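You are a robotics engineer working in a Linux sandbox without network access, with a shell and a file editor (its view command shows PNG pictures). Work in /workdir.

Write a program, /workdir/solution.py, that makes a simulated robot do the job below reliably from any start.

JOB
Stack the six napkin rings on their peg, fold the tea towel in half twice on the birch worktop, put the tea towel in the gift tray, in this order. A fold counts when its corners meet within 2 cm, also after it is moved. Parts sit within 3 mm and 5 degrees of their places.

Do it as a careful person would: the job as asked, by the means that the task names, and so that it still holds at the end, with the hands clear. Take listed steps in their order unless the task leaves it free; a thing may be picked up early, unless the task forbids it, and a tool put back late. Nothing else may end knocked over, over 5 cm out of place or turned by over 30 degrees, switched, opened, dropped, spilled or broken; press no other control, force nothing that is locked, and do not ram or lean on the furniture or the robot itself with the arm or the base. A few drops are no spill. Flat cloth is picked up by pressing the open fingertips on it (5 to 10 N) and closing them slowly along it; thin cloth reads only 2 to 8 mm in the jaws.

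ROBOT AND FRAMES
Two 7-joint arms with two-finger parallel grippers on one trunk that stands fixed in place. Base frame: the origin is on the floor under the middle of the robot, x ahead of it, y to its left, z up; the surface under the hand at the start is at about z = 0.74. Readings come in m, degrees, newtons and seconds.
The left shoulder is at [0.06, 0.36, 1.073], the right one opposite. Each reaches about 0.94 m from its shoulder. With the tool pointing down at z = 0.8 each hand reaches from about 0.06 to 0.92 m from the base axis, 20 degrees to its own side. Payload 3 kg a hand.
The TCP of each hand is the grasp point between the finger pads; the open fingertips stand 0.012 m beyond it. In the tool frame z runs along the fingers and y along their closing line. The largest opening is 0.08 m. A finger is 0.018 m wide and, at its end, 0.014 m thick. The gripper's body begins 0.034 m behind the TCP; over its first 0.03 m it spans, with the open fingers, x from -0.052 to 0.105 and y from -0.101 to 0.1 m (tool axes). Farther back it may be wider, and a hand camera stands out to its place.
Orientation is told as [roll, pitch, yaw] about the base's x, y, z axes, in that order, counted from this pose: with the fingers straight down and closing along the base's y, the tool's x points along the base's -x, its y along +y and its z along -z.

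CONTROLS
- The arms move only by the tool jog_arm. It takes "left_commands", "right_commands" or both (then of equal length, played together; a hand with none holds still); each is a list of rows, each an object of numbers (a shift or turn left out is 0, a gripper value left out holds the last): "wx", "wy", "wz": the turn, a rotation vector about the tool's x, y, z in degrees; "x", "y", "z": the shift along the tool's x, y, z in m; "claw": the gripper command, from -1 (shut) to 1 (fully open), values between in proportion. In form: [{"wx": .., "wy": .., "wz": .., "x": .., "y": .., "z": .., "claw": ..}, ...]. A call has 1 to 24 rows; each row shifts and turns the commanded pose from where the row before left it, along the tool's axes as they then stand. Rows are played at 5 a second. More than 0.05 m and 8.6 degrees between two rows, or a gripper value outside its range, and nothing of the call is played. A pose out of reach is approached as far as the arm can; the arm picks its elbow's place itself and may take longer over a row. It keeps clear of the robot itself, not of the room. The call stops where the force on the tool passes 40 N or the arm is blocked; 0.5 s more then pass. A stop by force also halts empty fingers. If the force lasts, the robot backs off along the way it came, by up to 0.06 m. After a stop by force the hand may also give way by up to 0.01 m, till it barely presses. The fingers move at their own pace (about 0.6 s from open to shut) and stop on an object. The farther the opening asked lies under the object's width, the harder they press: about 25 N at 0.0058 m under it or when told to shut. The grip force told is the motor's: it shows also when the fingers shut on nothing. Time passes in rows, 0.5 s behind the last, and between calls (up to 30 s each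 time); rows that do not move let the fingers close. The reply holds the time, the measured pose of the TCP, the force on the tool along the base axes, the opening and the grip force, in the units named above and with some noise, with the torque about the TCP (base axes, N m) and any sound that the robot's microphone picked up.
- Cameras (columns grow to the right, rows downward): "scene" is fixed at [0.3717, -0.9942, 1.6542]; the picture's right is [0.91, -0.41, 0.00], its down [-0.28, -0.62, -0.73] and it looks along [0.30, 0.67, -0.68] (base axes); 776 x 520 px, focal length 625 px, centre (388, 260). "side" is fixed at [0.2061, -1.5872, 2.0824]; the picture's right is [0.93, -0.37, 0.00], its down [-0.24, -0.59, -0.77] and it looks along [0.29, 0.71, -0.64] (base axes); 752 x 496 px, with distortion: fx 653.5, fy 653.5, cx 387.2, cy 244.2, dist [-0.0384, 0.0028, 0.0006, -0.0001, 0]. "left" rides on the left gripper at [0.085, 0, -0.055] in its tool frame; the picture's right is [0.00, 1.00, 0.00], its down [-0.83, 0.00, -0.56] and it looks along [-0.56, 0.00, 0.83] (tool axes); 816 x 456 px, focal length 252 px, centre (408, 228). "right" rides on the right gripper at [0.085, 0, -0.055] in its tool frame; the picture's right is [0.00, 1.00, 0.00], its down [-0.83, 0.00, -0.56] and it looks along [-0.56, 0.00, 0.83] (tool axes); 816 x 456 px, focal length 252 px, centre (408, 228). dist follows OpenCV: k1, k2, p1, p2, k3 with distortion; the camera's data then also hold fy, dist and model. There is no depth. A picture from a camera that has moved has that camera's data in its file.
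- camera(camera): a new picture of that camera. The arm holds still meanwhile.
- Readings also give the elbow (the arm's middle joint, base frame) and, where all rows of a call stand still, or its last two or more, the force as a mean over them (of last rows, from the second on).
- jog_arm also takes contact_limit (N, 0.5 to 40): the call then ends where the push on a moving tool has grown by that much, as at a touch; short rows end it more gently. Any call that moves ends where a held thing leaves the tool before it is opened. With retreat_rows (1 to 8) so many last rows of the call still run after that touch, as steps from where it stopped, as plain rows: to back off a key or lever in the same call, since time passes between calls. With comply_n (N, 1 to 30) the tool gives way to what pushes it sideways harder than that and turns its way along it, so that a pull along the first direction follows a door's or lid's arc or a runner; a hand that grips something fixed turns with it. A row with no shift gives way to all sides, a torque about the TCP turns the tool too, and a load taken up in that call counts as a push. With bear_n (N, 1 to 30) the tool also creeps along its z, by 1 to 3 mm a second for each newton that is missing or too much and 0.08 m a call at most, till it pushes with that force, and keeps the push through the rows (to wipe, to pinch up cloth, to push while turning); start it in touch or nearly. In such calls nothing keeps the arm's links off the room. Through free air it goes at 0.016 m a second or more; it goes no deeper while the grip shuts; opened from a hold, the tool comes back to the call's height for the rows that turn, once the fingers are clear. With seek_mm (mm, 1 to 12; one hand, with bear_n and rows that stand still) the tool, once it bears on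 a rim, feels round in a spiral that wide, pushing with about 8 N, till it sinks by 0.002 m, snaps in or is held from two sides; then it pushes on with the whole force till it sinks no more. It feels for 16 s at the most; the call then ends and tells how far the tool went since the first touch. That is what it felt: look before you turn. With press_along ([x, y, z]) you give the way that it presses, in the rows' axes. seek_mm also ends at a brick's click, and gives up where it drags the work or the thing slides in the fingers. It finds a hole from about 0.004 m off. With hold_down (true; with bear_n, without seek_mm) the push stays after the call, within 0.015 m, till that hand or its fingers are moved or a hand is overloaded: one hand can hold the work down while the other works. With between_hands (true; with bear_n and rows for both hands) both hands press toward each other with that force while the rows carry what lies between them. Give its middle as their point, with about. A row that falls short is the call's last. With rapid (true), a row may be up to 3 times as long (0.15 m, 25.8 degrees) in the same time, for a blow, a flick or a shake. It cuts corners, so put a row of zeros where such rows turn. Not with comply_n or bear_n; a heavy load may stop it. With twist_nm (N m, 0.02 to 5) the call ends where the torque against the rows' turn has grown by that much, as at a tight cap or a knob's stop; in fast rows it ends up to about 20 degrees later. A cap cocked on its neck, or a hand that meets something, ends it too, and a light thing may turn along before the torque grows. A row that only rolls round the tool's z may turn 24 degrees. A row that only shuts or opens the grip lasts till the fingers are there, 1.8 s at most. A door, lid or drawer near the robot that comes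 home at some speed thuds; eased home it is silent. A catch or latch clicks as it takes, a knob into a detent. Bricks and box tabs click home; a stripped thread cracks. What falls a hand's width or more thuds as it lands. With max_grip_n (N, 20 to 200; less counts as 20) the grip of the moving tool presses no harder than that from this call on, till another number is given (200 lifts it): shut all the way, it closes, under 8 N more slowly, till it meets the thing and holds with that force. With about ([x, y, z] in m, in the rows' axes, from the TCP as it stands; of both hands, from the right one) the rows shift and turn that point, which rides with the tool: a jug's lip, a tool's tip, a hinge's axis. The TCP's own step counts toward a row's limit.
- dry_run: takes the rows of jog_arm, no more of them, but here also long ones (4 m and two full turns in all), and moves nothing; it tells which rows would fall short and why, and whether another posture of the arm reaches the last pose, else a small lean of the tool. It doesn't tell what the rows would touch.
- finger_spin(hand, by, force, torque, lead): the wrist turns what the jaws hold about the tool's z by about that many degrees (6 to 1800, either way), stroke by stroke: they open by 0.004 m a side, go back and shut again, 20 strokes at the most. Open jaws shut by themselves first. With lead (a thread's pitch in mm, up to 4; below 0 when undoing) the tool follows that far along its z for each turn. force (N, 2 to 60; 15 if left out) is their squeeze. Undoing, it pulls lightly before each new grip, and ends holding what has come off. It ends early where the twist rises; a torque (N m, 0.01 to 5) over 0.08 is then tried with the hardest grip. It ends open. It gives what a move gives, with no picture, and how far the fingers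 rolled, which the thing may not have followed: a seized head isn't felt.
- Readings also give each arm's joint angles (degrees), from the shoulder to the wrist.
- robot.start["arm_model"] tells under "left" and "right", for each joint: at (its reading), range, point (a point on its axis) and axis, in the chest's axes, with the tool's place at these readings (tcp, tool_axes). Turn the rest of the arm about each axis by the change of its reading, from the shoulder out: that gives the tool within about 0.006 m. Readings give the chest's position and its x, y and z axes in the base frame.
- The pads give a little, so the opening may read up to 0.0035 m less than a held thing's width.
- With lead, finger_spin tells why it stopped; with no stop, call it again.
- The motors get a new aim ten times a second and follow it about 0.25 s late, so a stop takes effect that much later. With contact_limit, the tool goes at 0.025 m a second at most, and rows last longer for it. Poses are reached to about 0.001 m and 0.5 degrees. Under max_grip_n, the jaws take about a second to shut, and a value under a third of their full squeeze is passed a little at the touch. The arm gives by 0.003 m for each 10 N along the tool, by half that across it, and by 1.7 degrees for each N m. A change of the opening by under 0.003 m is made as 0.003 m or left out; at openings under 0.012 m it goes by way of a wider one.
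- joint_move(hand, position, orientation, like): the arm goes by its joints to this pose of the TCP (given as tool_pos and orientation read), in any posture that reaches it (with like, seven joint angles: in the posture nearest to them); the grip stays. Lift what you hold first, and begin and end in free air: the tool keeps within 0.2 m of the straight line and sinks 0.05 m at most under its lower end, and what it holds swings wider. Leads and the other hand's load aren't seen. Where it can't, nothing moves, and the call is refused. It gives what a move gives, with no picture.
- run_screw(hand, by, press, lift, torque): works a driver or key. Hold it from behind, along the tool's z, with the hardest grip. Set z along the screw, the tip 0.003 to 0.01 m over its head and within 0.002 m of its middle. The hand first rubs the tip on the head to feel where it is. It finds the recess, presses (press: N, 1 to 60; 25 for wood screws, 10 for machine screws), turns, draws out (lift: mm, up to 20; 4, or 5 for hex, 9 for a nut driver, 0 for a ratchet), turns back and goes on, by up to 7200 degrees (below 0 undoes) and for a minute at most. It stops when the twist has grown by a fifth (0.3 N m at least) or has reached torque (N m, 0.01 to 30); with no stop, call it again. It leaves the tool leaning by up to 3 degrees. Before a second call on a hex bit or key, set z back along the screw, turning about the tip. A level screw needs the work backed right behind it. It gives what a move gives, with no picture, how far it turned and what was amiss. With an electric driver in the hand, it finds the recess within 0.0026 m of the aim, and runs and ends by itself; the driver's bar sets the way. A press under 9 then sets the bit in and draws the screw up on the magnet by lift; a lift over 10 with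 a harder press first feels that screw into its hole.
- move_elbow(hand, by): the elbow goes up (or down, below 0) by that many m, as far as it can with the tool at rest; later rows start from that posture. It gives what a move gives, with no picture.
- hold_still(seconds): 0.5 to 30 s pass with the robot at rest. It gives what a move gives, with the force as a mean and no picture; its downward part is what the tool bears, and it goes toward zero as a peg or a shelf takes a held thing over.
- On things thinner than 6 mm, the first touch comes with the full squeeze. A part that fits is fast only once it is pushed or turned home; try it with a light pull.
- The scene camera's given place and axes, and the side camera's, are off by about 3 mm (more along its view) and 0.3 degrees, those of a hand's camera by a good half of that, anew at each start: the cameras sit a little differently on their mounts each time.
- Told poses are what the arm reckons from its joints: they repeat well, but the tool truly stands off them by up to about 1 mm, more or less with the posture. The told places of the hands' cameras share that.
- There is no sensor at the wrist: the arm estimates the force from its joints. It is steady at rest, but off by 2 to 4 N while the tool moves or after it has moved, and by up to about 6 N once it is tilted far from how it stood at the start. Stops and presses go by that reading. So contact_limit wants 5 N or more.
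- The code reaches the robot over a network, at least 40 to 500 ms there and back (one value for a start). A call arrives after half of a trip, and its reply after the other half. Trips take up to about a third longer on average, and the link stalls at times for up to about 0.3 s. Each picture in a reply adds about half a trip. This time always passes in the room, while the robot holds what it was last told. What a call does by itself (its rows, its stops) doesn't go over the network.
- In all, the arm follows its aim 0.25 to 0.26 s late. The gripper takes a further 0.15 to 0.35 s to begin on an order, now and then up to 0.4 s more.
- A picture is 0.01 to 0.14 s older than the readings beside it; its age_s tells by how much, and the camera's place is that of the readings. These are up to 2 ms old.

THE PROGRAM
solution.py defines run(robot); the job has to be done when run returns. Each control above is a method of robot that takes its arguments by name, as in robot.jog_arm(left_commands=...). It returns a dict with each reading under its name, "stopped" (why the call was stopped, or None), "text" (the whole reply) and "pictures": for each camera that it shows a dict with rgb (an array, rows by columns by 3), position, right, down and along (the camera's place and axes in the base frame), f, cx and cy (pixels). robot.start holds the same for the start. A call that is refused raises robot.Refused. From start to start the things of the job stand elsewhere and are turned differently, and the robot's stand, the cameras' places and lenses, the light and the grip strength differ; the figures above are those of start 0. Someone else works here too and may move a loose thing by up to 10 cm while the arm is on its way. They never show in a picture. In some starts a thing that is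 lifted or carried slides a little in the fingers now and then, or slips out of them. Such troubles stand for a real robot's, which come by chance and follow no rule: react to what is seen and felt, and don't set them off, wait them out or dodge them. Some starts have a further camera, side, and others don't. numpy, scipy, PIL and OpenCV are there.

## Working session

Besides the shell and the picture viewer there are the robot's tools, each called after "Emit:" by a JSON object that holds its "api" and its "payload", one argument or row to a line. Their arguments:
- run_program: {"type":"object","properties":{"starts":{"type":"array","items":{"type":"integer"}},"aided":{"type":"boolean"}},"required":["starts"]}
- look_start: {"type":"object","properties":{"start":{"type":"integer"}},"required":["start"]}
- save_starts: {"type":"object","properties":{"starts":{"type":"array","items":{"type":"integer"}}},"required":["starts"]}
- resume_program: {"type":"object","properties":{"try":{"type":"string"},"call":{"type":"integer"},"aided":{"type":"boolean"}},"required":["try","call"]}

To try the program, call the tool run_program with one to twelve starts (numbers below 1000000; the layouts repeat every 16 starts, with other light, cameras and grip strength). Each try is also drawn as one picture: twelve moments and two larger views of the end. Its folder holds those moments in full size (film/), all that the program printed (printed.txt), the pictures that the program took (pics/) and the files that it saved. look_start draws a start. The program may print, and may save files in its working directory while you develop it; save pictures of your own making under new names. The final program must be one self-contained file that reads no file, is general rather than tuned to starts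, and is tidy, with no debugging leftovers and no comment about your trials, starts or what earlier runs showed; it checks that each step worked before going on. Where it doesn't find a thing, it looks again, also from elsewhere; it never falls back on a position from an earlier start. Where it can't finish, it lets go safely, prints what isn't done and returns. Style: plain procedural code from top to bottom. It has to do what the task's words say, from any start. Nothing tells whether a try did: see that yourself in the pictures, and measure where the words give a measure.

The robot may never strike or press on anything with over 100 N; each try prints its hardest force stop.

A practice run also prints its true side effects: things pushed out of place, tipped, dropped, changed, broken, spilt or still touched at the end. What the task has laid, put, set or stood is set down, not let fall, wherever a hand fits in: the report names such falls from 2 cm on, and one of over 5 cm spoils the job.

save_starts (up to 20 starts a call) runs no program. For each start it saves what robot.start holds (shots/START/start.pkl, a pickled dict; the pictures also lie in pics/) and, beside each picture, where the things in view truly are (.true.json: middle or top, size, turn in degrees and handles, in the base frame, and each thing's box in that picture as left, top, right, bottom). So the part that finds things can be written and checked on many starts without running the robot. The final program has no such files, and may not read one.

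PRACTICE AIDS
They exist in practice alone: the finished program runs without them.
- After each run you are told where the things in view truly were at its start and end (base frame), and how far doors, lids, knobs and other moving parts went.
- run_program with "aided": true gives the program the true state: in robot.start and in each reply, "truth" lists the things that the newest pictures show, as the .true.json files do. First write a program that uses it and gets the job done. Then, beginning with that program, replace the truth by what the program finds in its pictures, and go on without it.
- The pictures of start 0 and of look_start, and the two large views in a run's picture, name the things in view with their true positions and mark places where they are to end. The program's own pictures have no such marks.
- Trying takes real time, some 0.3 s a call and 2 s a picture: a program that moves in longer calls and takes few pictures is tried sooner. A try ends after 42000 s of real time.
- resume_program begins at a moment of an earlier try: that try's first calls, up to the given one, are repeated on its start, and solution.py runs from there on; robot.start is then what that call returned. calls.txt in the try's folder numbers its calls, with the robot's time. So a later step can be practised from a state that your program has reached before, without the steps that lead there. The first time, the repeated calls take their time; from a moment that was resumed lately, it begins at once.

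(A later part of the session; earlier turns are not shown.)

```bash
cd /workdir; for d in runs/022_*; do echo "== ${d#*start}"; grep -E "CFG|STOP|Error|pinch1|PAIR (laid|iron)|pinch2|REL (free|gripped|end)|front" $d/dbg.txt | sed 's/^\[[0-9]* t=[0-9]*\] *//; s/, /,/g; s/ z \[[^]]*\]//; s/\.0\b//g; s/PAIR //; s/REL //' | awk '/^pinch[12]/{sub(/ d \[[^]]*\]/,"")} {printf "%s%s", $0, (/^(pinch1|laid|front|CFG)/ ? " | " : "\n")}' | cut -c1-260; done
```

```text
== 298
CFG (0,0.04,0.143,0,1) (10,0.025,0.027,0) (0.058,0.06,0) | pinch1 across [-214,-213,212,208] along [25,-313,-312,25] w [2.4,2.2] | laid c0-c3 [5,5] c1-c2 [5,7] top 28 | iron c0-c3 [5,4] c1-c2 [5,7] top 14
pinch2 across [117,-133,-141,142] along [34,28,19,16] w [3.7,3.6]
free long [-37,8,16,13] side [26,3,-10,-19] d [51,9,67,15,64,22] top 27 w [29.8,30.4]
front 0.0878 heading -55 | gripped long [-38,5,17,16] side [23,2,-9,-17] d [48,8,68,17,64,22] top 37 w [79.8,4.8]
end long [-16,-4,10,10] side [23,5,-9,-19] d [21,10,49,20,41,28] top 39 w [79.8,79.8]
== 302
CFG (0,0.04,0.143,1,1) (10,0.025,0.027,0.002) (0.052,0.07,1) | pinch1 across [-210,-209,213,211] along [27,-311,-310,27] w [2.4,2.2] | laid c0-c3 [2,8] c1-c2 [2,8] top 27 | iron c0-c3 [2,7] c1-c2 [3,8] top 12
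pinch2 across [126,-132,-137,141] along [28,27,19,12] w [5,7.4]
free long [-22,1,10,11] side [15,5,-6,-13] d [25,7,44,14,38,21] top 27 w [29.8,30.5]
front 0.0926 heading -61 | gripped long [-22,1,10,11] side [15,5,-7,-13] d [25,6,44,15,39,21] top 33 w [80,11]
end long [0,-10,3,7] side [19,1,-9,-11] d [21,5,30,16,28,21] top 34 w [80,80]
== 314
CFG (0,0.04,0.143,2,1) (10,0.018,0.04,0) (0.028,0.045,1) | pinch1 across [-215,-214,212,208] along [26,-312,-310,27] w [2.3,2.3] | laid c0-c3 [6,37] c1-c2 [3,10] top 27 | iron c0-c3 [6,37] c1-c2 [3,9] top 17
pinch2 across [130,-128,-137,128] along [20,22,12,-17] w [8,7.6]
free long [-5,-4,8,1] side [6,21,7,-34] d [15,41,40,18,13,55] top 21 w [29.6,30]
front 0.0875 heading -61 | gripped long [-3,-8,8,3] side [5,22,7,-34] d [17,42,40,21,10,57] top 39 w [80.2,2.3]
end long [6,-14,2,6] side [4,20,8,-32] d [26,40,36,21,5,56] top 40 w [80.2,79.4]
== 318
CFG (0,0.04,0.138,0,1) (10,0.035,0.018,0) (0.058,0.06,0) | pinch1 across [-212,-211,210,210] along [31,-306,-307,30] w [2.1,2.1] | laid c0-c3 [2,10] c1-c2 [1,6] top 28 | iron c0-c3 [3,10] c1-c2 [1,6] top 11
pinch2 across [138,-136,-141,139] along [33,33,25,23] w [11.5,7.3]
STOP jog_arm {} stopped in row 16 (left hand): the arm was blocked (forearm on something outside); the commanded pose is now the measured one [0.5234,0.1737,0.9204] [-1.7,1,-0.3] [0.3815,0.073,0.9192] [1.2,-0.1,-0.3]
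free long [-32,28,12,-8] side [10,5,-3,-11] d [60,22,32,17,46,39] top 83 w [29.7,30.4]
front 0.0571 heading -53 | gripped long [-37,33,12,-8] side [5,9,2,-15] d [71,26,35,22,50,48] top 81 w [79.8,10.9]
end long [-47,43,50,-47] side [-43,51,36,-44] d [130,125,3,17,125,131] top 48 w [79.8,79.4]
== 330
CFG (0,0.044,0.143,1,1) (10,0.025,0.027,0) (0.052,0.07,1) | pinch1 across [-208,-211,209,210] along [28,-309,-313,24] w [2.2,2.2] | laid c0-c3 [17,18] c1-c2 [3,7] top 26 | iron c0-c3 [18,18] c1-c2 [3,7] top 13
pinch2 across [134,-139,-144,121] along [26,24,17,7] w [9,7.1]
free long [-9,9,15,-15] side [9,8,-5,-12] d [18,31,22,15,27,30] top 27 w [30.1,30.1]
front 0.0906 heading -57 | gripped long [-8,6,15,-13] side [8,8,-4,-12] d [14,30,21,16,26,28] top 34 w [79.7,3.4]
end long [5,-2,9,-13] side [12,9,-6,-15] d [10,24,32,18,18,25] top 45 w [79.7,80]
== 334
CFG (-0.003,0.04,0.143,0,1) (10,0.025,0.027,0.002) (0.028,0.045,1) | pinch1 across [-214,-213,209,212] along [26,-311,-315,23] w [2.2,2.2] | laid c0-c3 [3,5] c1-c2 [5,7] top 28 | iron c0-c3 [4,4] c1-c2 [5,7] top 13
pinch2 across [125,-129,-135,128] along [31,29,22,23] w [4.6,4]
free long [-12,0,8,4] side [8,7,-1,-14] d [12,14,27,11,21,22] top 27 w [29.7,29.9]
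front 0.0957 heading -58 | gripped long [-13,0,9,4] side [6,7,0,-14] d [13,14,26,12,23,21] top 30 w [79.9,0]
STOP jog_arm {} stopped in row 4 (right hand): the held thing left the tool; the commanded pose is now the measured one [0.5499,0.2483,1.051] [-1.6,0.7,-1.1] [0.5934,-0.1278,0.7858] [-0.6,0,0]
end long [-9,3,8,-2] side [12,7,-4,-14] d [13,14,26,12,23,21] top 26 w [79.9,79.9]
== 346
CFG (0,0.036,0.143,1,1) (10,0.018,0.04,0) (0.058,0.06,0) | pinch1 across [-214,-213,214,212] along [26,-312,-311,26] w [2.9,2.7] | laid c0-c3 [4,5] c1-c2 [4,7] top 27 | iron c0-c3 [4,5] c1-c2 [4,7] top 13
pinch2 across [135,-128,-133,137] along [18,22,15,11] w [4.2,8.5]
free long [-9,-2,6,5] side [-4,11,4,-11] d [17,15,15,12,17,24] top 21 w [30.1,29.5]
front 0.0916 heading -62 | gripped long [-7,-6,8,5] side [-2,8,4,-11] d [11,15,15,14,16,22] top 31 w [80,6.9]
end long [2,-13,3,8] side [-1,10,1,-10] d [19,12,10,17,4,28] top 35 w [80,80]
== 350
CFG (0.003,0.04,0.143,2,0) (10,0.035,0.018,0) (0.052,0.07,1) | pinch1 across [-208,-209,214,214] along [26,-311,-312,25] w [2.5,2.2] | laid c0-c3 [10,59] c1-c2 [5,36] top 28 | pinch2 across [125,-128,-134,122] along [37,35,-1,-25] w [6.1,4]
free long [-15,7,15,-6] side [27,25,-10,-42] d [22,38,70,37,48,69] top 25 w [29.9,29.5]
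front 0.0902 heading -64 | gripped long [-13,8,14,-9] side [28,26,-12,-42] d [21,38,70,38,48,70] top 31 w [79.9,8.3]
end long [-10,6,14,-10] side [28,24,-12,-40] d [16,37,67,36,46,66] top 34 w [79.9,79.6]
== 362
CFG (0,0.04,0.138,1,0) (10,0.025,0.027,0) (0.028,0.045,1) | pinch1 across [-210,-211,212,209] along [34,-303,-306,32] w [2.2,2.2] | laid c0-c3 [2,8] c1-c2 [1,5] top 28 | pinch2 across [132,-131,-135,135] along [27,25,19,19] w [7.7,7.7]
free long [-5,-2,2,5] side [5,5,-3,-6] d [5,4,15,9,11,13] top 27 w [30.1,29.5]
front 0.0878 heading -55 | gripped long [-4,-6,3,7] side [4,4,-3,-6] d [5,4,15,12,11,16] top 38 w [79.6,7.5]
end long [-1,-9,4,6] side [5,2,-2,-5] d [10,4,13,13,9,17] top 32 w [79.6,80.1]
== 366
CFG (0,0.044,0.143,2,0) (10,0.025,0.027,0.002) (0.058,0.06,0) | pinch1 across [-222,-222,200,197] along [26,-310,-312,26] w [2.4,2.1] | laid c0-c3 [7,32] c1-c2 [7,36] top 26 | pinch2 across [129,-130,-139,129] along [29,27,-9,-6] w [5.1,6.9]
free long [-12,3,13,-4] side [23,16,-22,-17] d [16,18,40,39,51,33] top 29 w [30,30.3]
front 0.0905 heading -59 | gripped long [-11,-3,15,-1] side [23,16,-22,-18] d [11,17,42,42,52,34] top 33 w [79.5,6.6]
end long [3,-11,8,0] side [25,16,-24,-17] d [16,11,41,44,49,34] top 33 w [79.5,79.8]
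== 378
CFG (-0.003,0.04,0.143,1,0) (10,0.018,0.04,0) (0.052,0.07,1) | pinch1 across [-214,-213,209,208] along [26,-312,-312,25] w [2.2,2.1] | laid c0-c3 [4,4] c1-c2 [4,8] top 27 | pinch2 across [138,-136,-143,137] along [16,16,8,10] w [10.8,7.4]
free long [-14,5,12,-3] side [3,5,-2,-7] d [20,15,15,9,26,14] top 23 w [29.7,30.2]
front 0.0899 heading -60 | gripped long [-14,4,12,-3] side [3,5,-2,-6] d [18,16,14,11,26,13] top 32 w [80,3.6]
end long [-2,-3,10,-4] side [6,5,-3,-9] d [5,15,15,16,15,14] top 47 w [80,80]
== 382
CFG (0,0.036,0.143,0,0) (10,0.035,0.018,0) (0.028,0.045,1) | pinch1 across [-215,-214,212,211] along [26,-311,-310,27] w [3,2.7] | laid c0-c3 [3,10] c1-c2 [3,8] top 28 | pinch2 across [134,-130,-133,134] along [37,37,28,27] w [7.2,8.4]
free long [-7,-2,3,5] side [1,11,2,-13] d [11,15,18,10,10,25] top 24 w [30,29.7]
front 0.0952 heading -66 | gripped long [-6,-2,4,4] side [1,11,1,-14] d [11,15,18,11,10,26] top 25 w [79.8,2.1]
end long [-3,-11,6,9] side [2,8,3,-13] d [9,16,20,17,9,28] top 32 w [79.8,80.1]
```

```bash
cd /workdir; ls; wc -l src/*.py exp/*.py; cat build.sh; cat src/a_head.py src/d_motion.py
```

```text
build.sh
exp
pics
runs
shots
solution.py
src
start0
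tools
view
  100 src/a_head.py
  251 src/b_vision.py
  133 src/c_flat.py
  105 src/d_motion.py
   75 src/dbg.py
  216 src/e_rings.py
  192 src/f_towel.py
    8 src/z_run.py
  115 exp/base.py
   21 exp/e1.py
    9 exp/e10.py
   17 exp/e11.py
   18 exp/e12.py
   16 exp/e13.py
   12 exp/e2.py
   29 exp/e3.py
   18 exp/e4.py
   19 exp/e5.py
   25 exp/e6.py
   15 exp/e7.py
   15 exp/e8.py
   15 exp/e9.py
   37 exp/h.py
   11 exp/x1.py
   18 exp/x2.py
   11 exp/x3.py
    8 exp/x4.py
   53 exp/x5.py
   91 exp/x6.py
 1653 total
#!/bin/sh
cd /workdir
cat src/[a-z]_*.py > solution.py
if [ "$1" != final ]; then cat src/dbg.py >> solution.py; fi
if [ -n "$2" ]; then cat $2 >> solution.py; fi
python3 -c "import ast;ast.parse(open('solution.py').read())"; wc -l solution.py
"""Stack six napkin rings on their peg, fold the tea towel in half twice, lay it in the gift tray.

Lengths are in metres, angles in degrees, places in the robot's base frame.
"""
import itertools

import cv2
import numpy as np
from scipy import ndimage
from scipy.spatial.transform import Rotation

# ---------------------------------------------------------------- the things and the robot

TOP = 0.74                      # height of the worktop
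BOARD_TOP = TOP + 0.009
RING_COUNT = 6
RING_RADIUS, RING_HEIGHT = 0.023, 0.018
PEG_HEIGHT, FOOT_RADIUS, FOOT_HEIGHT, SHAFT_RADIUS = 0.139, 0.038, 0.016, 0.0167
TOWEL_SIZE = np.array([0.336, 0.46])
BOARD_SIZE = np.array([0.32, 0.16])
TRAY_SIZE = np.array([0.30, 0.25])
TRAY_HEIGHT = 0.025

# Turned bodies as circles: radius, height, and +1 on the outside or -1 in the bore.
RING = np.array([[0.0225, -0.009, 1], [0.0228, 0.0, 1], [0.0225, 0.009, 1],
                 [0.0182, -0.009, -1], [0.0182, 0.009, -1]])
PEG = np.array([[FOOT_RADIUS, 0.0, 1], [FOOT_RADIUS, FOOT_HEIGHT - 0.002, 1]]
               + [[SHAFT_RADIUS, h, 1] for h in np.linspace(0.024, 0.120, 17)]
               + [[0.0160, 0.126, 1], [0.0140, 0.132, 1], [0.0110, 0.136, 1], [0.0060, 0.1385, 1]])

UP = np.array([0.0, 0.0, 1.0])
FINGERS_DOWN = np.diag([-1.0, 1.0, -1.0])
LEFT_SHOULDER = np.array([0.06, 0.36, 1.073])
TIP, PALM = 0.012, 0.034        # fingertips beyond the TCP, gripper body behind it
PALM_ROW = 425                  # below this row a hand camera sees its own palm
PAD_SEEN = np.array([0.04355, 0.0369, 0.0915])      # middle of an open pad in its camera's axes

# The hand as boxes in its own axes (low corner, high corner): body, camera.
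HAND_BOXES = np.array([[[-0.052, -0.101, -0.3], [0.036, 0.101, -PALM]],
                       [[0.0, -0.032, -0.3], [0.105, 0.032, -PALM]]])


class GiveUp(Exception):
    """The job cannot be finished."""


# ---------------------------------------------------------------- geometry

def unit(vector):
    return vector / np.linalg.norm(vector, axis=-1, keepdims=True)


def turn2(angle):
    c, s = np.cos(np.radians(angle)), np.sin(np.radians(angle))
    return np.array([[c, -s], [s, c]])


def swing(source, target):
    """The shortest turn that takes one direction into another."""
    normal = np.cross(source, target)
    angle = np.arctan2(np.linalg.norm(normal), source @ target)
    return Rotation.from_rotvec(normal / max(np.linalg.norm(normal), 1e-12) * angle).as_matrix()


def angle_between(a, b):
    return np.degrees(np.arccos(np.clip(a @ b, -1.0, 1.0)))


def with_height(points, z):
    points = np.asarray(points, float)[..., :2]
    return np.concatenate([points, np.full(points.shape[:-1] + (1,), z)], axis=-1)


def pose(place, yaw=0.0, lean=(0.0, 0.0)):
    """A hand's pose as six numbers: the TCP, the yaw, and how far its top leans toward x and y."""
    return np.array([*place, yaw, *lean], float)


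def axes_of(hand_pose):
    yaw, lean_x, lean_y = hand_pose[3:]
    turn = Rotation.from_rotvec([-lean_y, lean_x, 0], degrees=True) * Rotation.from_euler('z', yaw, degrees=True)
    return turn.as_matrix() @ FINGERS_DOWN


def pose_of(place, axes):
    lean = swing(UP, -axes[:, 2])
    upright = lean.T @ axes @ FINGERS_DOWN
    about = Rotation.from_matrix(lean).as_rotvec(degrees=True)
    return pose(place, np.degrees(np.arctan2(upright[1, 0], upright[0, 0])), (about[1], -about[0]))


def backed_off(hand_pose, distance):
    """The pose drawn back along the fingers."""
    return np.concatenate([hand_pose[:3] - distance * axes_of(hand_pose)[:, 2], hand_pose[3:]])


def at_height(hand_pose, z):
    return np.concatenate([hand_pose[:2], [z], hand_pose[3:]])


# ---------------------------------------------------------------- moving and looking

HANDS = ('left', 'right')
STRETCHED_OUT = pose((0.66, 0.3, 1.0))
ELBOW_INWARD = [66.0, 30.0, -68.0, 110.0, 33.0, 62.0, -16.0]        # joint angles at that pose
ELBOW_UP = [6.0, 13.0, 0.0, 112.0, 0.0, 55.0, 6.0]


def hand_pose(cell, hand):
    now = cell['now']
    turn = Rotation.from_euler('xyz', now[hand + '_orientation'], degrees=True)
    return pose_of(now[hand + '_tool_pos'], turn.as_matrix() @ FINGERS_DOWN)


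def opening(cell, hand):
    return cell['now'][hand + '_width']


def claw_for(width):
    return float(np.clip(width / 0.04 - 1, -1, 1))


def row_between(a, b):
    """The row that takes a hand from one pose to the next."""
    axes = axes_of(a)
    shift = (b[:3] - a[:3]) @ axes
    turn = Rotation.from_matrix(axes.T @ axes_of(b)).as_rotvec(degrees=True)
    return dict(zip(('x', 'y', 'z', 'wx', 'wy', 'wz'), map(float, [*shift, *turn])))


def play(cell, rows, **limits):
    """Play rows for one hand or both; returns why they were stopped, or None."""
    for first in range(0, len(next(iter(rows.values()))), 24):
        part = {hand + '_commands': own[first:first + 24] for hand, own in rows.items()}
        cell['now'] = cell['robot'].jog_arm(**part, **limits)
        if cell['now']['stopped']:
            return cell['now']['stopped']
    return None


def move(cell, paths, step=0.04, width=None, **limits):
    """Move one hand or both through lists of poses of equal length; returns whether they arrived."""
    ways = np.array([[hand_pose(cell, hand), *path] for hand, path in paths.items()])
    rows = {hand: [] for hand in paths}
    for begin, end in zip(ways[:, :-1].swapaxes(0, 1), ways[:, 1:].swapaxes(0, 1)):
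        change = np.linalg.norm((end - begin).reshape(-1, 2, 3), axis=2) / [step, 8.0]
        poses = np.linspace(begin, end, int(change.max()) + 2, axis=1)
        for hand, own in zip(paths, poses):
            rows[hand] += [row_between(a, b) for a, b in zip(own[:-1], own[1:])]
    if width is not None:
        for own in rows.values():
            own[0]['claw'] = claw_for(width)
    stopped = play(cell, rows, **limits)
    return not stopped and all(np.linalg.norm(hand_pose(cell, hand)[:3] - path[-1][:3]) < 0.008
                               for hand, path in paths.items())


def travel(cell, paths, **options):
    """A move through free air that has to arrive."""
    if not move(cell, paths, **options):
        if not move(cell, {hand: path[-1:] for hand, path in paths.items()}, **options):
            raise GiveUp('a hand cannot get to its place (%s)' % cell['now']['stopped'])


def in_reach(cell, hand, path):
    way = [hand_pose(cell, hand), *path]
    rows = [row_between(a, b) for a, b in zip(way[:-1], way[1:])]
    return 'fall short' not in cell['robot'].dry_run(**{hand + '_commands': rows})['text']


def set_opening(cell, hands, width):
    return play(cell, {hand: [{'claw': claw_for(width)}] for hand in hands})


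def look(cell, hand):
    """A new view from a hand's camera, whose place is corrected by where it sees its own open fingers."""
    picture = cell['robot'].camera(camera=hand)['pictures'][hand]
    errors = cell['mount'][hand]
    if opening(cell, hand) > 0.0795:
        error = mount_error(picture)
        errors += [] if error is None else [error]
    view = make_view(picture)
    view['opening'] = opening(cell, hand)
    if errors:
        view['position'] = view['position'] + np.median(errors, axis=0) @ [view['right'], view['down'], view['along']]
    return view


def rise(cell, hands, height):
    """Draw hands back along their fingers until they are at least that high."""
    poses = {hand: hand_pose(cell, hand) for hand in hands}
    paths = {hand: [backed_off(now, (height - now[2]) / -axes_of(now)[2, 2])]
             for hand, now in poses.items() if now[2] < height - 0.005}
    if paths:
        travel(cell, paths)


def set_left_posture(cell, joints):
    """Swing the left elbow into a posture, with the arm stretched out so that the elbow stays off the wall."""
    rise(cell, ['left'], STRETCHED_OUT[2])
    travel(cell, {'left': [STRETCHED_OUT]}, width=0.08)
    cell['now'] = cell['robot'].joint_move(hand='left', position=STRETCHED_OUT[:3].tolist(),
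                                           orientation=[0.0, 0.0, 0.0], like=joints)
```

```bash
cd /workdir; cat src/f_towel.py; cat exp/h.py; cat exp/x6.py
```

```text
# ---------------------------------------------------------------- folding the towel

LOOK_HEIGHT, HOVER_HEIGHT, TOUCH_HEIGHT = 1.05, TOP + 0.12, TOP + 0.018
HALF_SIZE, PACKET_SIZE = TOWEL_SIZE * [1, 0.5], TOWEL_SIZE * 0.5
P = dict(off1=0.006, off2=0.0, w1=0.042, w2=0.08, w3=0.06, half1=0.138, half2=0.09, A=-60.0)


def abreast(middle, half_gap, angle, yaws, lean=0.0):
    """Poses of both hands either side of a point; at angle zero the left hand is on the left."""
    aside, ahead = with_height(turn2(angle) @ [0, half_gap], 0.0), turn2(angle) @ [lean, 0]
    return {'left': pose(middle + aside, angle + yaws[0], ahead), 'right': pose(middle - aside, angle + yaws[1], ahead)}


def carry(cell, stations, half_gap, yaws, step, **options):
    """Move both hands as if joined by a bar, through stations (x, y, z, angle); returns whether they arrived."""
    stations = np.array(stations, float)
    way = []
    for begin, end in zip(stations[:-1], stations[1:]):
        length = np.linalg.norm((end - begin) * [1, 1, 1, np.radians(1.5 * half_gap), 0.003][:len(end)])
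        way += [abreast(one[:3], half_gap, one[3], yaws, *one[4:]) for one in np.linspace(begin, end, int(length / step) + 2)[1:]]
    return move(cell, {hand: [poses[hand] for poses in way] for hand in HANDS}, **options)


def look_down(cell, centre):
    """Views from both hands, side by side over a place."""
    rise(cell, HANDS, TRAVEL_HEIGHT)
    middle = with_height(np.clip(centre - [0.05, 0], [0.42, -0.12], [0.68, 0.14]), LOOK_HEIGHT)
    goal = abreast(middle, 0.15, 0.0, (0.0, 0.0))
    parted = {hand: hand_pose(cell, hand) for hand in HANDS}
    gap = max(0.3 - (parted['left'][1] - parted['right'][1]), 0.0)
    parted['left'][1:3] = parted['left'][1] + gap / 2, LOOK_HEIGHT
    parted['right'][1:3] = parted['right'][1] - gap / 2, LOOK_HEIGHT
    travel(cell, {hand: [parted[hand], goal[hand]] for hand in HANDS}, width=0.08)
    return [look(cell, hand) for hand in HANDS]


def see_towel(cell, near, size, yaws):
    """The towel's centre, yaw, corners and outline, for a towel expected at that size near a place."""
    for _ in range(3):
        views = look_down(cell, near)
        centre, yaw, score = find_towel(views, cell['board'], size, yaws)
        if np.linalg.norm(centre - near) < 0.06:
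            break
        near = centre
    points = cloth_outline(views, cell['board'], centre, yaw, size)
    if points is None:
        raise GiveUp('the towel was not found')
    return {'centre': centre, 'yaw': yaw, 'score': score, 'corners': outline_corners(points, yaw), 'outline': points}


def see_tray(cell):
    rise(cell, ['right'], LOOK_HEIGHT)
    views = []
    for place in ((0.45, -0.38), (0.55, -0.45), (0.42, -0.25)):
        travel(cell, {'right': [pose((*place, LOOK_HEIGHT + 0.03))]}, width=0.08)
        views.append(look(cell, 'right'))
        cell['tray'] = find_tray(views)
        if cell['tray']:
            return
    raise GiveUp('the gift tray was not found')


def tray_edge(cell):
    return rectangle_corners(*cell['tray'], TRAY_SIZE)[:, 1].max()


def hover(cell, places, width):
    """Bring hands above their places: first turned and set apart in x while high up, then together and down."""
    paths = {}
    for hand, place in places.items():
        now = hand_pose(cell, hand)
        paths[hand] = [np.array([place[0], now[1], now[2] - 0.04, *place[3:]]), at_height(place, HOVER_HEIGHT)]
    travel(cell, paths, width=width)


def press(cell, places, force):
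    """Set the fingertips on the cloth and bear on it."""
    move(cell, {hand: [at_height(place, TOUCH_HEIGHT)] for hand, place in places.items()}, step=0.03)
    play(cell, {hand: [{}] * 6 for hand in places}, bear_n=force)


def slide(cell, starts, ends):
    """Draw the cloth along the worktop under open fingertips."""
    press(cell, starts, 5)
    move(cell, {hand: [at_height(end, hand_pose(cell, hand)[2])] for hand, end in ends.items()}, step=0.01, bear_n=5)
    rise(cell, ends, HOVER_HEIGHT)


def pinch(cell, places, force):
    """Gather a pleat between the fingers; returns the thickness that each hand holds."""
    press(cell, places, force)
    for _ in range(4):
        gaps = np.arange(max(opening(cell, hand) for hand in places) - 0.006, 0.011, -0.006)
        rows = [{'claw': claw_for(gap)} for gap in gaps] + [{'claw': -1.0}, {}]
        if not play(cell, {hand: rows for hand in places}, bear_n=force):
            break
    return [opening(cell, hand) for hand in places]


def pull_off_board(cell, towel):
    """Draw the towel lengthwise to the free stretch between the board and the tray."""
    frame = turn2(towel['yaw'])
    corners = rectangle_corners(towel['centre'], towel['yaw'], TOWEL_SIZE)
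    distance = min(towel['centre'][1] - (cell['board'][:, 1].min() + tray_edge(cell)) / 2,
                   corners[:, 1].min() - tray_edge(cell) - 0.01) / frame[1, 1]
    if distance < 0.015:
        return False
    start, end = ({'right': pose(with_height(towel['centre'] + frame @ [0, -0.19 - more], TOP), towel['yaw'] + 90)}
                  for more in (0.0, distance))
    hover(cell, start, 0.08)
    slide(cell, start, end)
    return True


def square_towel(cell, towel):
    """Draw the towel by its near edge to where both hands reach all of it, and turn it square."""
    goal = np.array([max(cell['edges'][0] + 0.19, 0.53), (cell['board'][:, 1].min() + tray_edge(cell)) / 2])
    goal[1] = np.clip(goal[1], towel['centre'][1] - 0.03, towel['centre'][1] + 0.03)
    starts, ends = (abreast(with_height(centre + turn2(yaw) @ [-0.14, 0], TOP), 0.16, yaw, (0.0, 0.0))
                    for centre, yaw in ((towel['centre'], towel['yaw']), (goal, 0.0)))
    hover(cell, starts, 0.08)
    slide(cell, starts, ends)
    return goal


def first_fold(cell, towel):
    """Lift the towel by its middle line, so that its halves hang together, and lay it down again."""
    corners = towel['corners']
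    lengthwise = unit(corners[2] + corners[3] - corners[0] - corners[1])
    angle = np.degrees(np.arctan2(*lengthwise[::-1])) - 180
    middle = with_height(corners.mean(axis=0) + P['off1'] * lengthwise, TOP)
    places = abreast(middle, P['half1'], angle, (90.0, 90.0))
    hover(cell, places, P['w1'])
    held = pinch(cell, places, P['w1'])
    x, y = middle[:2]
    carry(cell, [(x, y, TOP + 0.014, angle), (x, y, 0.99, angle)], P['half1'], (90.0, 90.0), 0.018)
    carry(cell, [(x, y, 0.99, angle), (0.535, 0.195, 0.99, -90), (0.535, 0.155, 0.965, -90), (0.535, -0.085, 0.767, -90)],
          P['half1'], (90.0, 90.0), 0.012)
    set_opening(cell, HANDS, 0.02)
    carry(cell, [(0.535, -0.085, 0.767, -90), (0.535, -0.11, 0.767, -90), (0.535, -0.11, 0.8, -90)], P['half1'], (90.0, 90.0), 0.012)
    return np.array([0.535, 0.02])


def second_fold(cell, towel):
    """The same across the first fold, turned in the air so that the new crease faces the tray."""
    corners = towel['corners']
    across = unit(corners[2] - corners[3])
    angle = np.degrees(np.arctan2(*across[::-1]))
    middle = (corners[2] + corners[3]) / 2 + turn2(angle) @ [P['off2'], -HALF_SIZE[1] / 2 + 0.002]
    places = abreast(with_height(middle, TOP), P['half2'], angle, (-90.0, 90.0))
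    hover(cell, places, P['w2'])
    held = pinch(cell, places, P['w2'])
    heading = P['A']
    end = np.array([0.56, max(tray_edge(cell) + 0.12, -0.12)])
    def station(back, z):
        return (*(end - back * turn2(heading)[:, 0]), z, heading)
    carry(cell, [(*middle, TOP + 0.014, angle), (*middle, 0.92, angle)], P['half2'], (-90.0, 90.0), 0.015)
    carry(cell, [(*middle, 0.92, angle), station(0.21, 0.92), station(0.17, 0.885), station(0.0, 0.772)],
          P['half2'], (-90.0, 90.0), 0.012)
    set_opening(cell, HANDS, 0.03)
    carry(cell, [station(0.0, 0.772), station(-0.04, 0.772), station(-0.04, 0.8)], P['half2'], (-90.0, 90.0), 0.015)
    return np.array(station(0.08, 0.0)[:2])


def put_in_tray(cell, packet):
    """Take the folded towel by its last crease and draw it over the tray's wall and down into it."""
    corners = packet['corners']
    heading = np.degrees(np.arctan2(*(corners[2] + corners[3] - corners[0] - corners[1])[::-1])) - 90
    start = corners.mean(axis=0) + (PACKET_SIZE[0] / 2 - 0.028) * turn2(heading)[:, 0]
    centre, last_heading = cell['tray'][0], cell['tray'][1] - 90
    ahead = turn2(last_heading)[:, 0]
    place = {'right': pose(with_height(start, TOP), heading + 90)}
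    hover(cell, place, P['w3'])
    held = pinch(cell, place, P['w3'])
    path = [pose(with_height(start, 0.83), heading + 90)]
    path += [pose(with_height(centre + way * ahead, z), last_heading + 90) for way, z in ((-0.14, 0.83), (-0.05, 0.83), (0.055, 0.775))]
    move(cell, {'right': path}, step=0.01)
    set_opening(cell, ['right'], 0.03)
    move(cell, {'right': [pose(with_height(centre + 0.065 * ahead, z), last_heading + 90) for z in (0.785, 0.86)]}, step=0.01)


def fold_towel(cell):
    towel = see_towel(cell, np.array([0.64, 0.08]), TOWEL_SIZE, range(-45, 46, 3))
    if pull_off_board(cell, towel):
        towel = see_towel(cell, towel['centre'] - [0, 0.07], TOWEL_SIZE, range(-45, 46, 3))
    towel = see_towel(cell, square_towel(cell, towel), TOWEL_SIZE, range(-45, 46, 3))
    towel = see_towel(cell, first_fold(cell, towel), HALF_SIZE, range(-45, 46, 3))
    packet = see_towel(cell, second_fold(cell, towel), PACKET_SIZE, range(-105, -14, 3))
    travel(cell, {'left': [pose((0.55, 0.25, LOOK_HEIGHT))]})
    put_in_tray(cell, packet)



# ---- experiment helpers on top of the real sources
def new_cell(robot):
    return {'robot': robot, 'now': robot.start, 'mount': {'left': [], 'right': []}, 'edges': None, 'peg': None, 'stacked': 0, 'rings': []}
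def snap(cell, cam='scene'): cell['robot'].camera(camera=cam)
def tw(cell, tag='', cam='scene'):
    snap(cell, cam); t = truth('tea towel')
    if not t: print('TOWEL', tag, None); return
    t = t[0]; C = np.array(t['own_corners']); D = [round(1000*np.linalg.norm(C[i]-C[j])) for i, j in ((0,1),(2,3),(0,3),(1,2),(0,2),(1,3))]
    print('TOWEL', tag, np.round(C*1000).astype(int).tolist(), 'top', t['top_z'], 'open', t.get('lies_open'), 'd', D, 'peg', [(p['centre'], p['tilt']) for p in truth('wooden peg')])
    return C
def frame(C):
    m = C.mean(0); C = C[np.argsort(np.arctan2(C[:,1]-m[1], C[:,0]-m[0]))]
    u = (C[2]+C[3]-C[0]-C[1])[:2]; yaw = np.degrees(np.arctan2(u[1], u[0]))-90
    return m[:2], yaw
def show(cell, tag):
    r = cell['now']; print(tag, 't%.0f' % r['t'], *[(h[0], np.round(hand_pose(cell, h), 3).tolist(), r[h+'_force'], r[h+'_width'], r[h+'_elbow']) for h in ('left', 'right')], r['stopped'])
def go(exp):
    global _run
    _run = lambda robot: exp(new_cell(robot))
def stage(cell, tag):
    """the true corners in the frame of the two hands: across the crease, along it (from the left hand), height"""
    snap(cell); t = truth('tea towel')
    if not t: say(tag, None); return
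    C = np.array(t[0]['own_corners']); L, R = hand_pose(cell, 'left')[:3], hand_pose(cell, 'right')[:3]
    u = unit((L - R)[:2]); v = np.array([u[1], -u[0]])
    D = [round(1000*np.linalg.norm(C[i]-C[j])) for i, j in ((0,1),(2,3),(0,3),(1,2),(0,2),(1,3))]
    say('  ', tag, 'across', np.round((C[:, :2] - L[:2]) @ v * 1000).astype(int).tolist(), 'along', np.round((C[:, :2] - L[:2]) @ u * 1000).astype(int).tolist(), 'z', np.round(C[:, 2] * 1000 - 740).astype(int).tolist(), 'd', D, 'w', mm([opening(cell, h) for h in HANDS]))
def trace():
    wrap('press', lambda r, cell, places, force: force > 5 and len(places) == 2 and stage(cell, 'press'))
    wrap('pinch', lambda r, cell, places, w: len(places) == 2 and stage(cell, 'pinch'))
    wrap('carry', lambda r, cell, *a, **k: stage(cell, 'carry'))
def known(cell):
    snap(cell); t = [t for t in truth('gift tray') if 'top' in t][0]; b = truth('ring board')[0]['centre']; w = truth('birch worktop')[0]['top']
    cell['tray'] = np.array(t['top'][:2]), t['yaw'] + 90; cell['board'] = rectangle_corners(np.array(b[:2]), 0, BOARD_SIZE); cell['edges'] = w[0] - .39, w[1] + .59
import os
START = int(os.getcwd().split('start')[-1]) if 'start' in os.getcwd() else 0
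def rel(cell, tag, heading, cam='scene'):
    """corner offsets about their mean: backward (longer is +) and toward the left-hand side"""
    snap(cell, cam); t = truth('tea towel')
    if not t: say(tag, None); return
    C = np.array(t[0]['own_corners']); q = (C[:, :2] - C[:, :2].mean(0)) @ turn2(heading) * 1000
    D = [round(1000*np.linalg.norm(C[i]-C[j])) for i, j in ((0,1),(2,3),(0,3),(1,2),(0,2),(1,3))]
    say('REL', tag, 'long', np.round(-q[:, 0]).astype(int).tolist(), 'side', np.round(q[:, 1]).astype(int).tolist(), 'z', np.round(C[:, 2] * 1000 - 740).astype(int).tolist(), 'd', D, 'top', round(t[0]['top_z'] * 1000 - 740), 'w', mm([opening(cell, h) for h in HANDS]))
def pairs(cell, tag):
    snap(cell); t = truth('tea towel')[0]; C = np.array(t['own_corners'])
    say('PAIR', tag, 'c0-c3', mm(C[0, :2] - C[3, :2]), 'c1-c2', mm(C[1, :2] - C[2, :2]), 'top', round(t['top_z'] * 1000 - 740))
def flat(cell):
    known(cell); set_left_posture(cell, ELBOW_UP)
    towel = see_towel(cell, np.array([0.64, 0.08]), TOWEL_SIZE, range(-45, 46, 3))
    if pull_off_board(cell, towel):
        towel = see_towel(cell, towel['centre'] - [0, 0.07], TOWEL_SIZE, range(-45, 46, 3))
    return see_towel(cell, square_towel(cell, towel), TOWEL_SIZE, range(-45, 46, 3))
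def fold1(cell, towel, off, w, half, lay, iron):
    corners = towel['corners']; Y = (90., 90.)
    lengthwise = unit(corners[2] + corners[3] - corners[0] - corners[1])
    angle = np.degrees(np.arctan2(*lengthwise[::-1])) - 180
    middle = with_height(corners.mean(axis=0) + off * lengthwise, TOP)
    places = abreast(middle, half, angle, Y)
    hover(cell, places, w); pinch(cell, places, 7); stage(cell, 'pinch1')
    x, y = middle[:2]; X = .535
    carry(cell, [(x, y, TOP + 0.014, angle), (x, y, 0.99, angle)], half, Y, 0.018); stage(cell, 'hang1')
    way = [[(.205, .99), (.165, .965), (-.075, .767)], [(.205, .98), (.11, .945), (0, .86), (-.06, .79), (-.075, .767)], [(.205, .97), (.05, .82), (0, .775), (-.075, .765)]][lay]
    carry(cell, [(x, y, 0.99, angle)] + [(X, a, z, -90) for a, z in way], half, Y, 0.012); pairs(cell, 'laid')
    set_opening(cell, HANDS, 0.02)
    carry(cell, [(X, -.075, .767, -90), (X, -.105, .767, -90)], half, Y, 0.012); pairs(cell, 'flop')
    if iron:
        press(cell, abreast(np.array([X, -.108, TOP]), half, -90, Y), 5); pairs(cell, 'iron')
        if iron == 2:
            rise(cell, HANDS, .78)
            pl = abreast(np.array([X, -.108, TOP]), .085, -90, (90., 90.))
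            pl['right'][3] = 0; 
    rise(cell, HANDS, .8)
    return np.array([X, .02])
def fold2(cell, towel, force, hl, hr, spread):
    corners = towel['corners']; Y = (-90., 90.)
    across = unit(corners[2] - corners[3]); angle = np.degrees(np.arctan2(*across[::-1]))
    half = (.228 - hl - hr) / 2
    middle = (corners[2] + corners[3]) / 2 + turn2(angle) @ [0, -hl - half]
    places = abreast(with_height(middle, TOP), half, angle, Y)
    hover(cell, places, .08); pinch(cell, places, force); stage(cell, 'pinch2')
    A = -60; end = np.array([0.58, -0.10]); half += spread
    def st(back, z): return (*(end - back * turn2(A)[:, 0]), z, A)
    carry(cell, [(*middle, TOP + .014, angle), (*middle, .92, angle)], half, Y, .015); stage(cell, 'hang2')
    carry(cell, [(*middle, .92, angle), st(.27, .92), st(.15, .88), st(.04, .80), st(0, .765)], half, Y, .013); rel(cell, 'laid', A); snap(cell, 'left')
    set_opening(cell, HANDS, 0.03)
    carry(cell, [st(0, .765), st(-.035, .77), st(-.035, .8)], half, Y, .015); rel(cell, 'free', A)
    return np.array(st(0.06, 0.0)[:2])
def transfer(cell, packet, rear, w, anchor):
    corners = packet['corners']
    heading = np.degrees(np.arctan2(*(corners[2] + corners[3] - corners[0] - corners[1])[::-1])) - 90
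    d = turn2(heading)[:, 0]; front = ((packet['outline'] - corners.mean(0)) @ d)
    side = (packet['outline'] - corners.mean(0)) @ turn2(heading)[:, 1]
    front = np.median(front[(abs(side) < .02) & (front > 0)]); say('front', round(front, 4), 'heading', round(heading))
    start = corners.mean(axis=0) + (front - rear + w / 2) * d
    centre, last_heading = cell['tray'][0], cell['tray'][1] - 90
    ahead = turn2(last_heading)[:, 0]
    place = {'right': pose(with_height(start, TOP), heading + 90)}
    hover(cell, place, w)
    if anchor:
        press(cell, place, 9); snap(cell, 'right')
        s = -np.sign(axes_of(place['right'])[:2, 1] @ d)
        rows = []
        for g in np.arange(w - .006, .009, -.006): rows += [{'y': float(s * .003)}, {'claw': claw_for(g)}]
        play(cell, {'right': rows + [{'claw': -1.0}, {}]}, bear_n=9)
        if opening(cell, 'right') > .014 or cell['now']['stopped']: play(cell, {'right': [{'claw': -1.0}, {}]}, bear_n=9)
        start = hand_pose(cell, 'right')[:2]
    else: pinch(cell, place, 9)
    snap(cell, 'right'); rel(cell, 'gripped', heading)
    path = [pose(with_height(start, 0.83), heading + 90)]
    path += [pose(with_height(centre + way * ahead, z), last_heading + 90) for way, z in ((-0.14, 0.83), (-0.05, 0.83), (0.055, 0.775))]
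    move(cell, {'right': path[:1]}, step=0.01); rel(cell, 'lifted', heading)
    move(cell, {'right': path[1:]}, step=0.01); rel(cell, 'in', last_heading, 'right')
    set_opening(cell, ['right'], 0.03)
    move(cell, {'right': [pose(with_height(centre + 0.065 * ahead, z), last_heading + 90) for z in (0.785, 0.86)]}, step=0.01)
    travel(cell, {'right': [pose(with_height(cell['tray'][0] - [.0, 0], .95))]}, width=.08); rel(cell, 'end', last_heading, 'right')
def exp(cell):
    k = (START - 298) // 16 * 2 + (START % 16 == 14)
    f1 = [(0, .04, .143, 0, 1), (0, .04, .143, 1, 1), (0, .04, .143, 2, 1), (0, .04, .138, 0, 1), (0, .044, .143, 1, 1), (-.003, .04, .143, 0, 1),
          (0, .036, .143, 1, 1), (.003, .04, .143, 2, 0), (0, .04, .138, 1, 0), (0, .044, .143, 2, 0), (-.003, .04, .143, 1, 0), (0, .036, .143, 0, 0)][k]
    f2 = [(10, .025, .027, 0), (10, .025, .027, .002), (10, .018, .04, 0), (10, .035, .018, 0)][k % 4]
    t = [(.058, .06, 0), (.052, .07, 1), (.028, .045, 1)][k % 3]
    say('CFG', f1, f2, t)
    towel = see_towel(cell, fold1(cell, flat(cell), *f1), HALF_SIZE, range(-45, 46, 3))
    packet = see_towel(cell, fold2(cell, towel, *f2), PACKET_SIZE, range(-105, -14, 3))
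    travel(cell, {'left': [pose((0.55, 0.25, LOOK_HEIGHT))]})
    transfer(cell, packet, *t)
go(exp)
```

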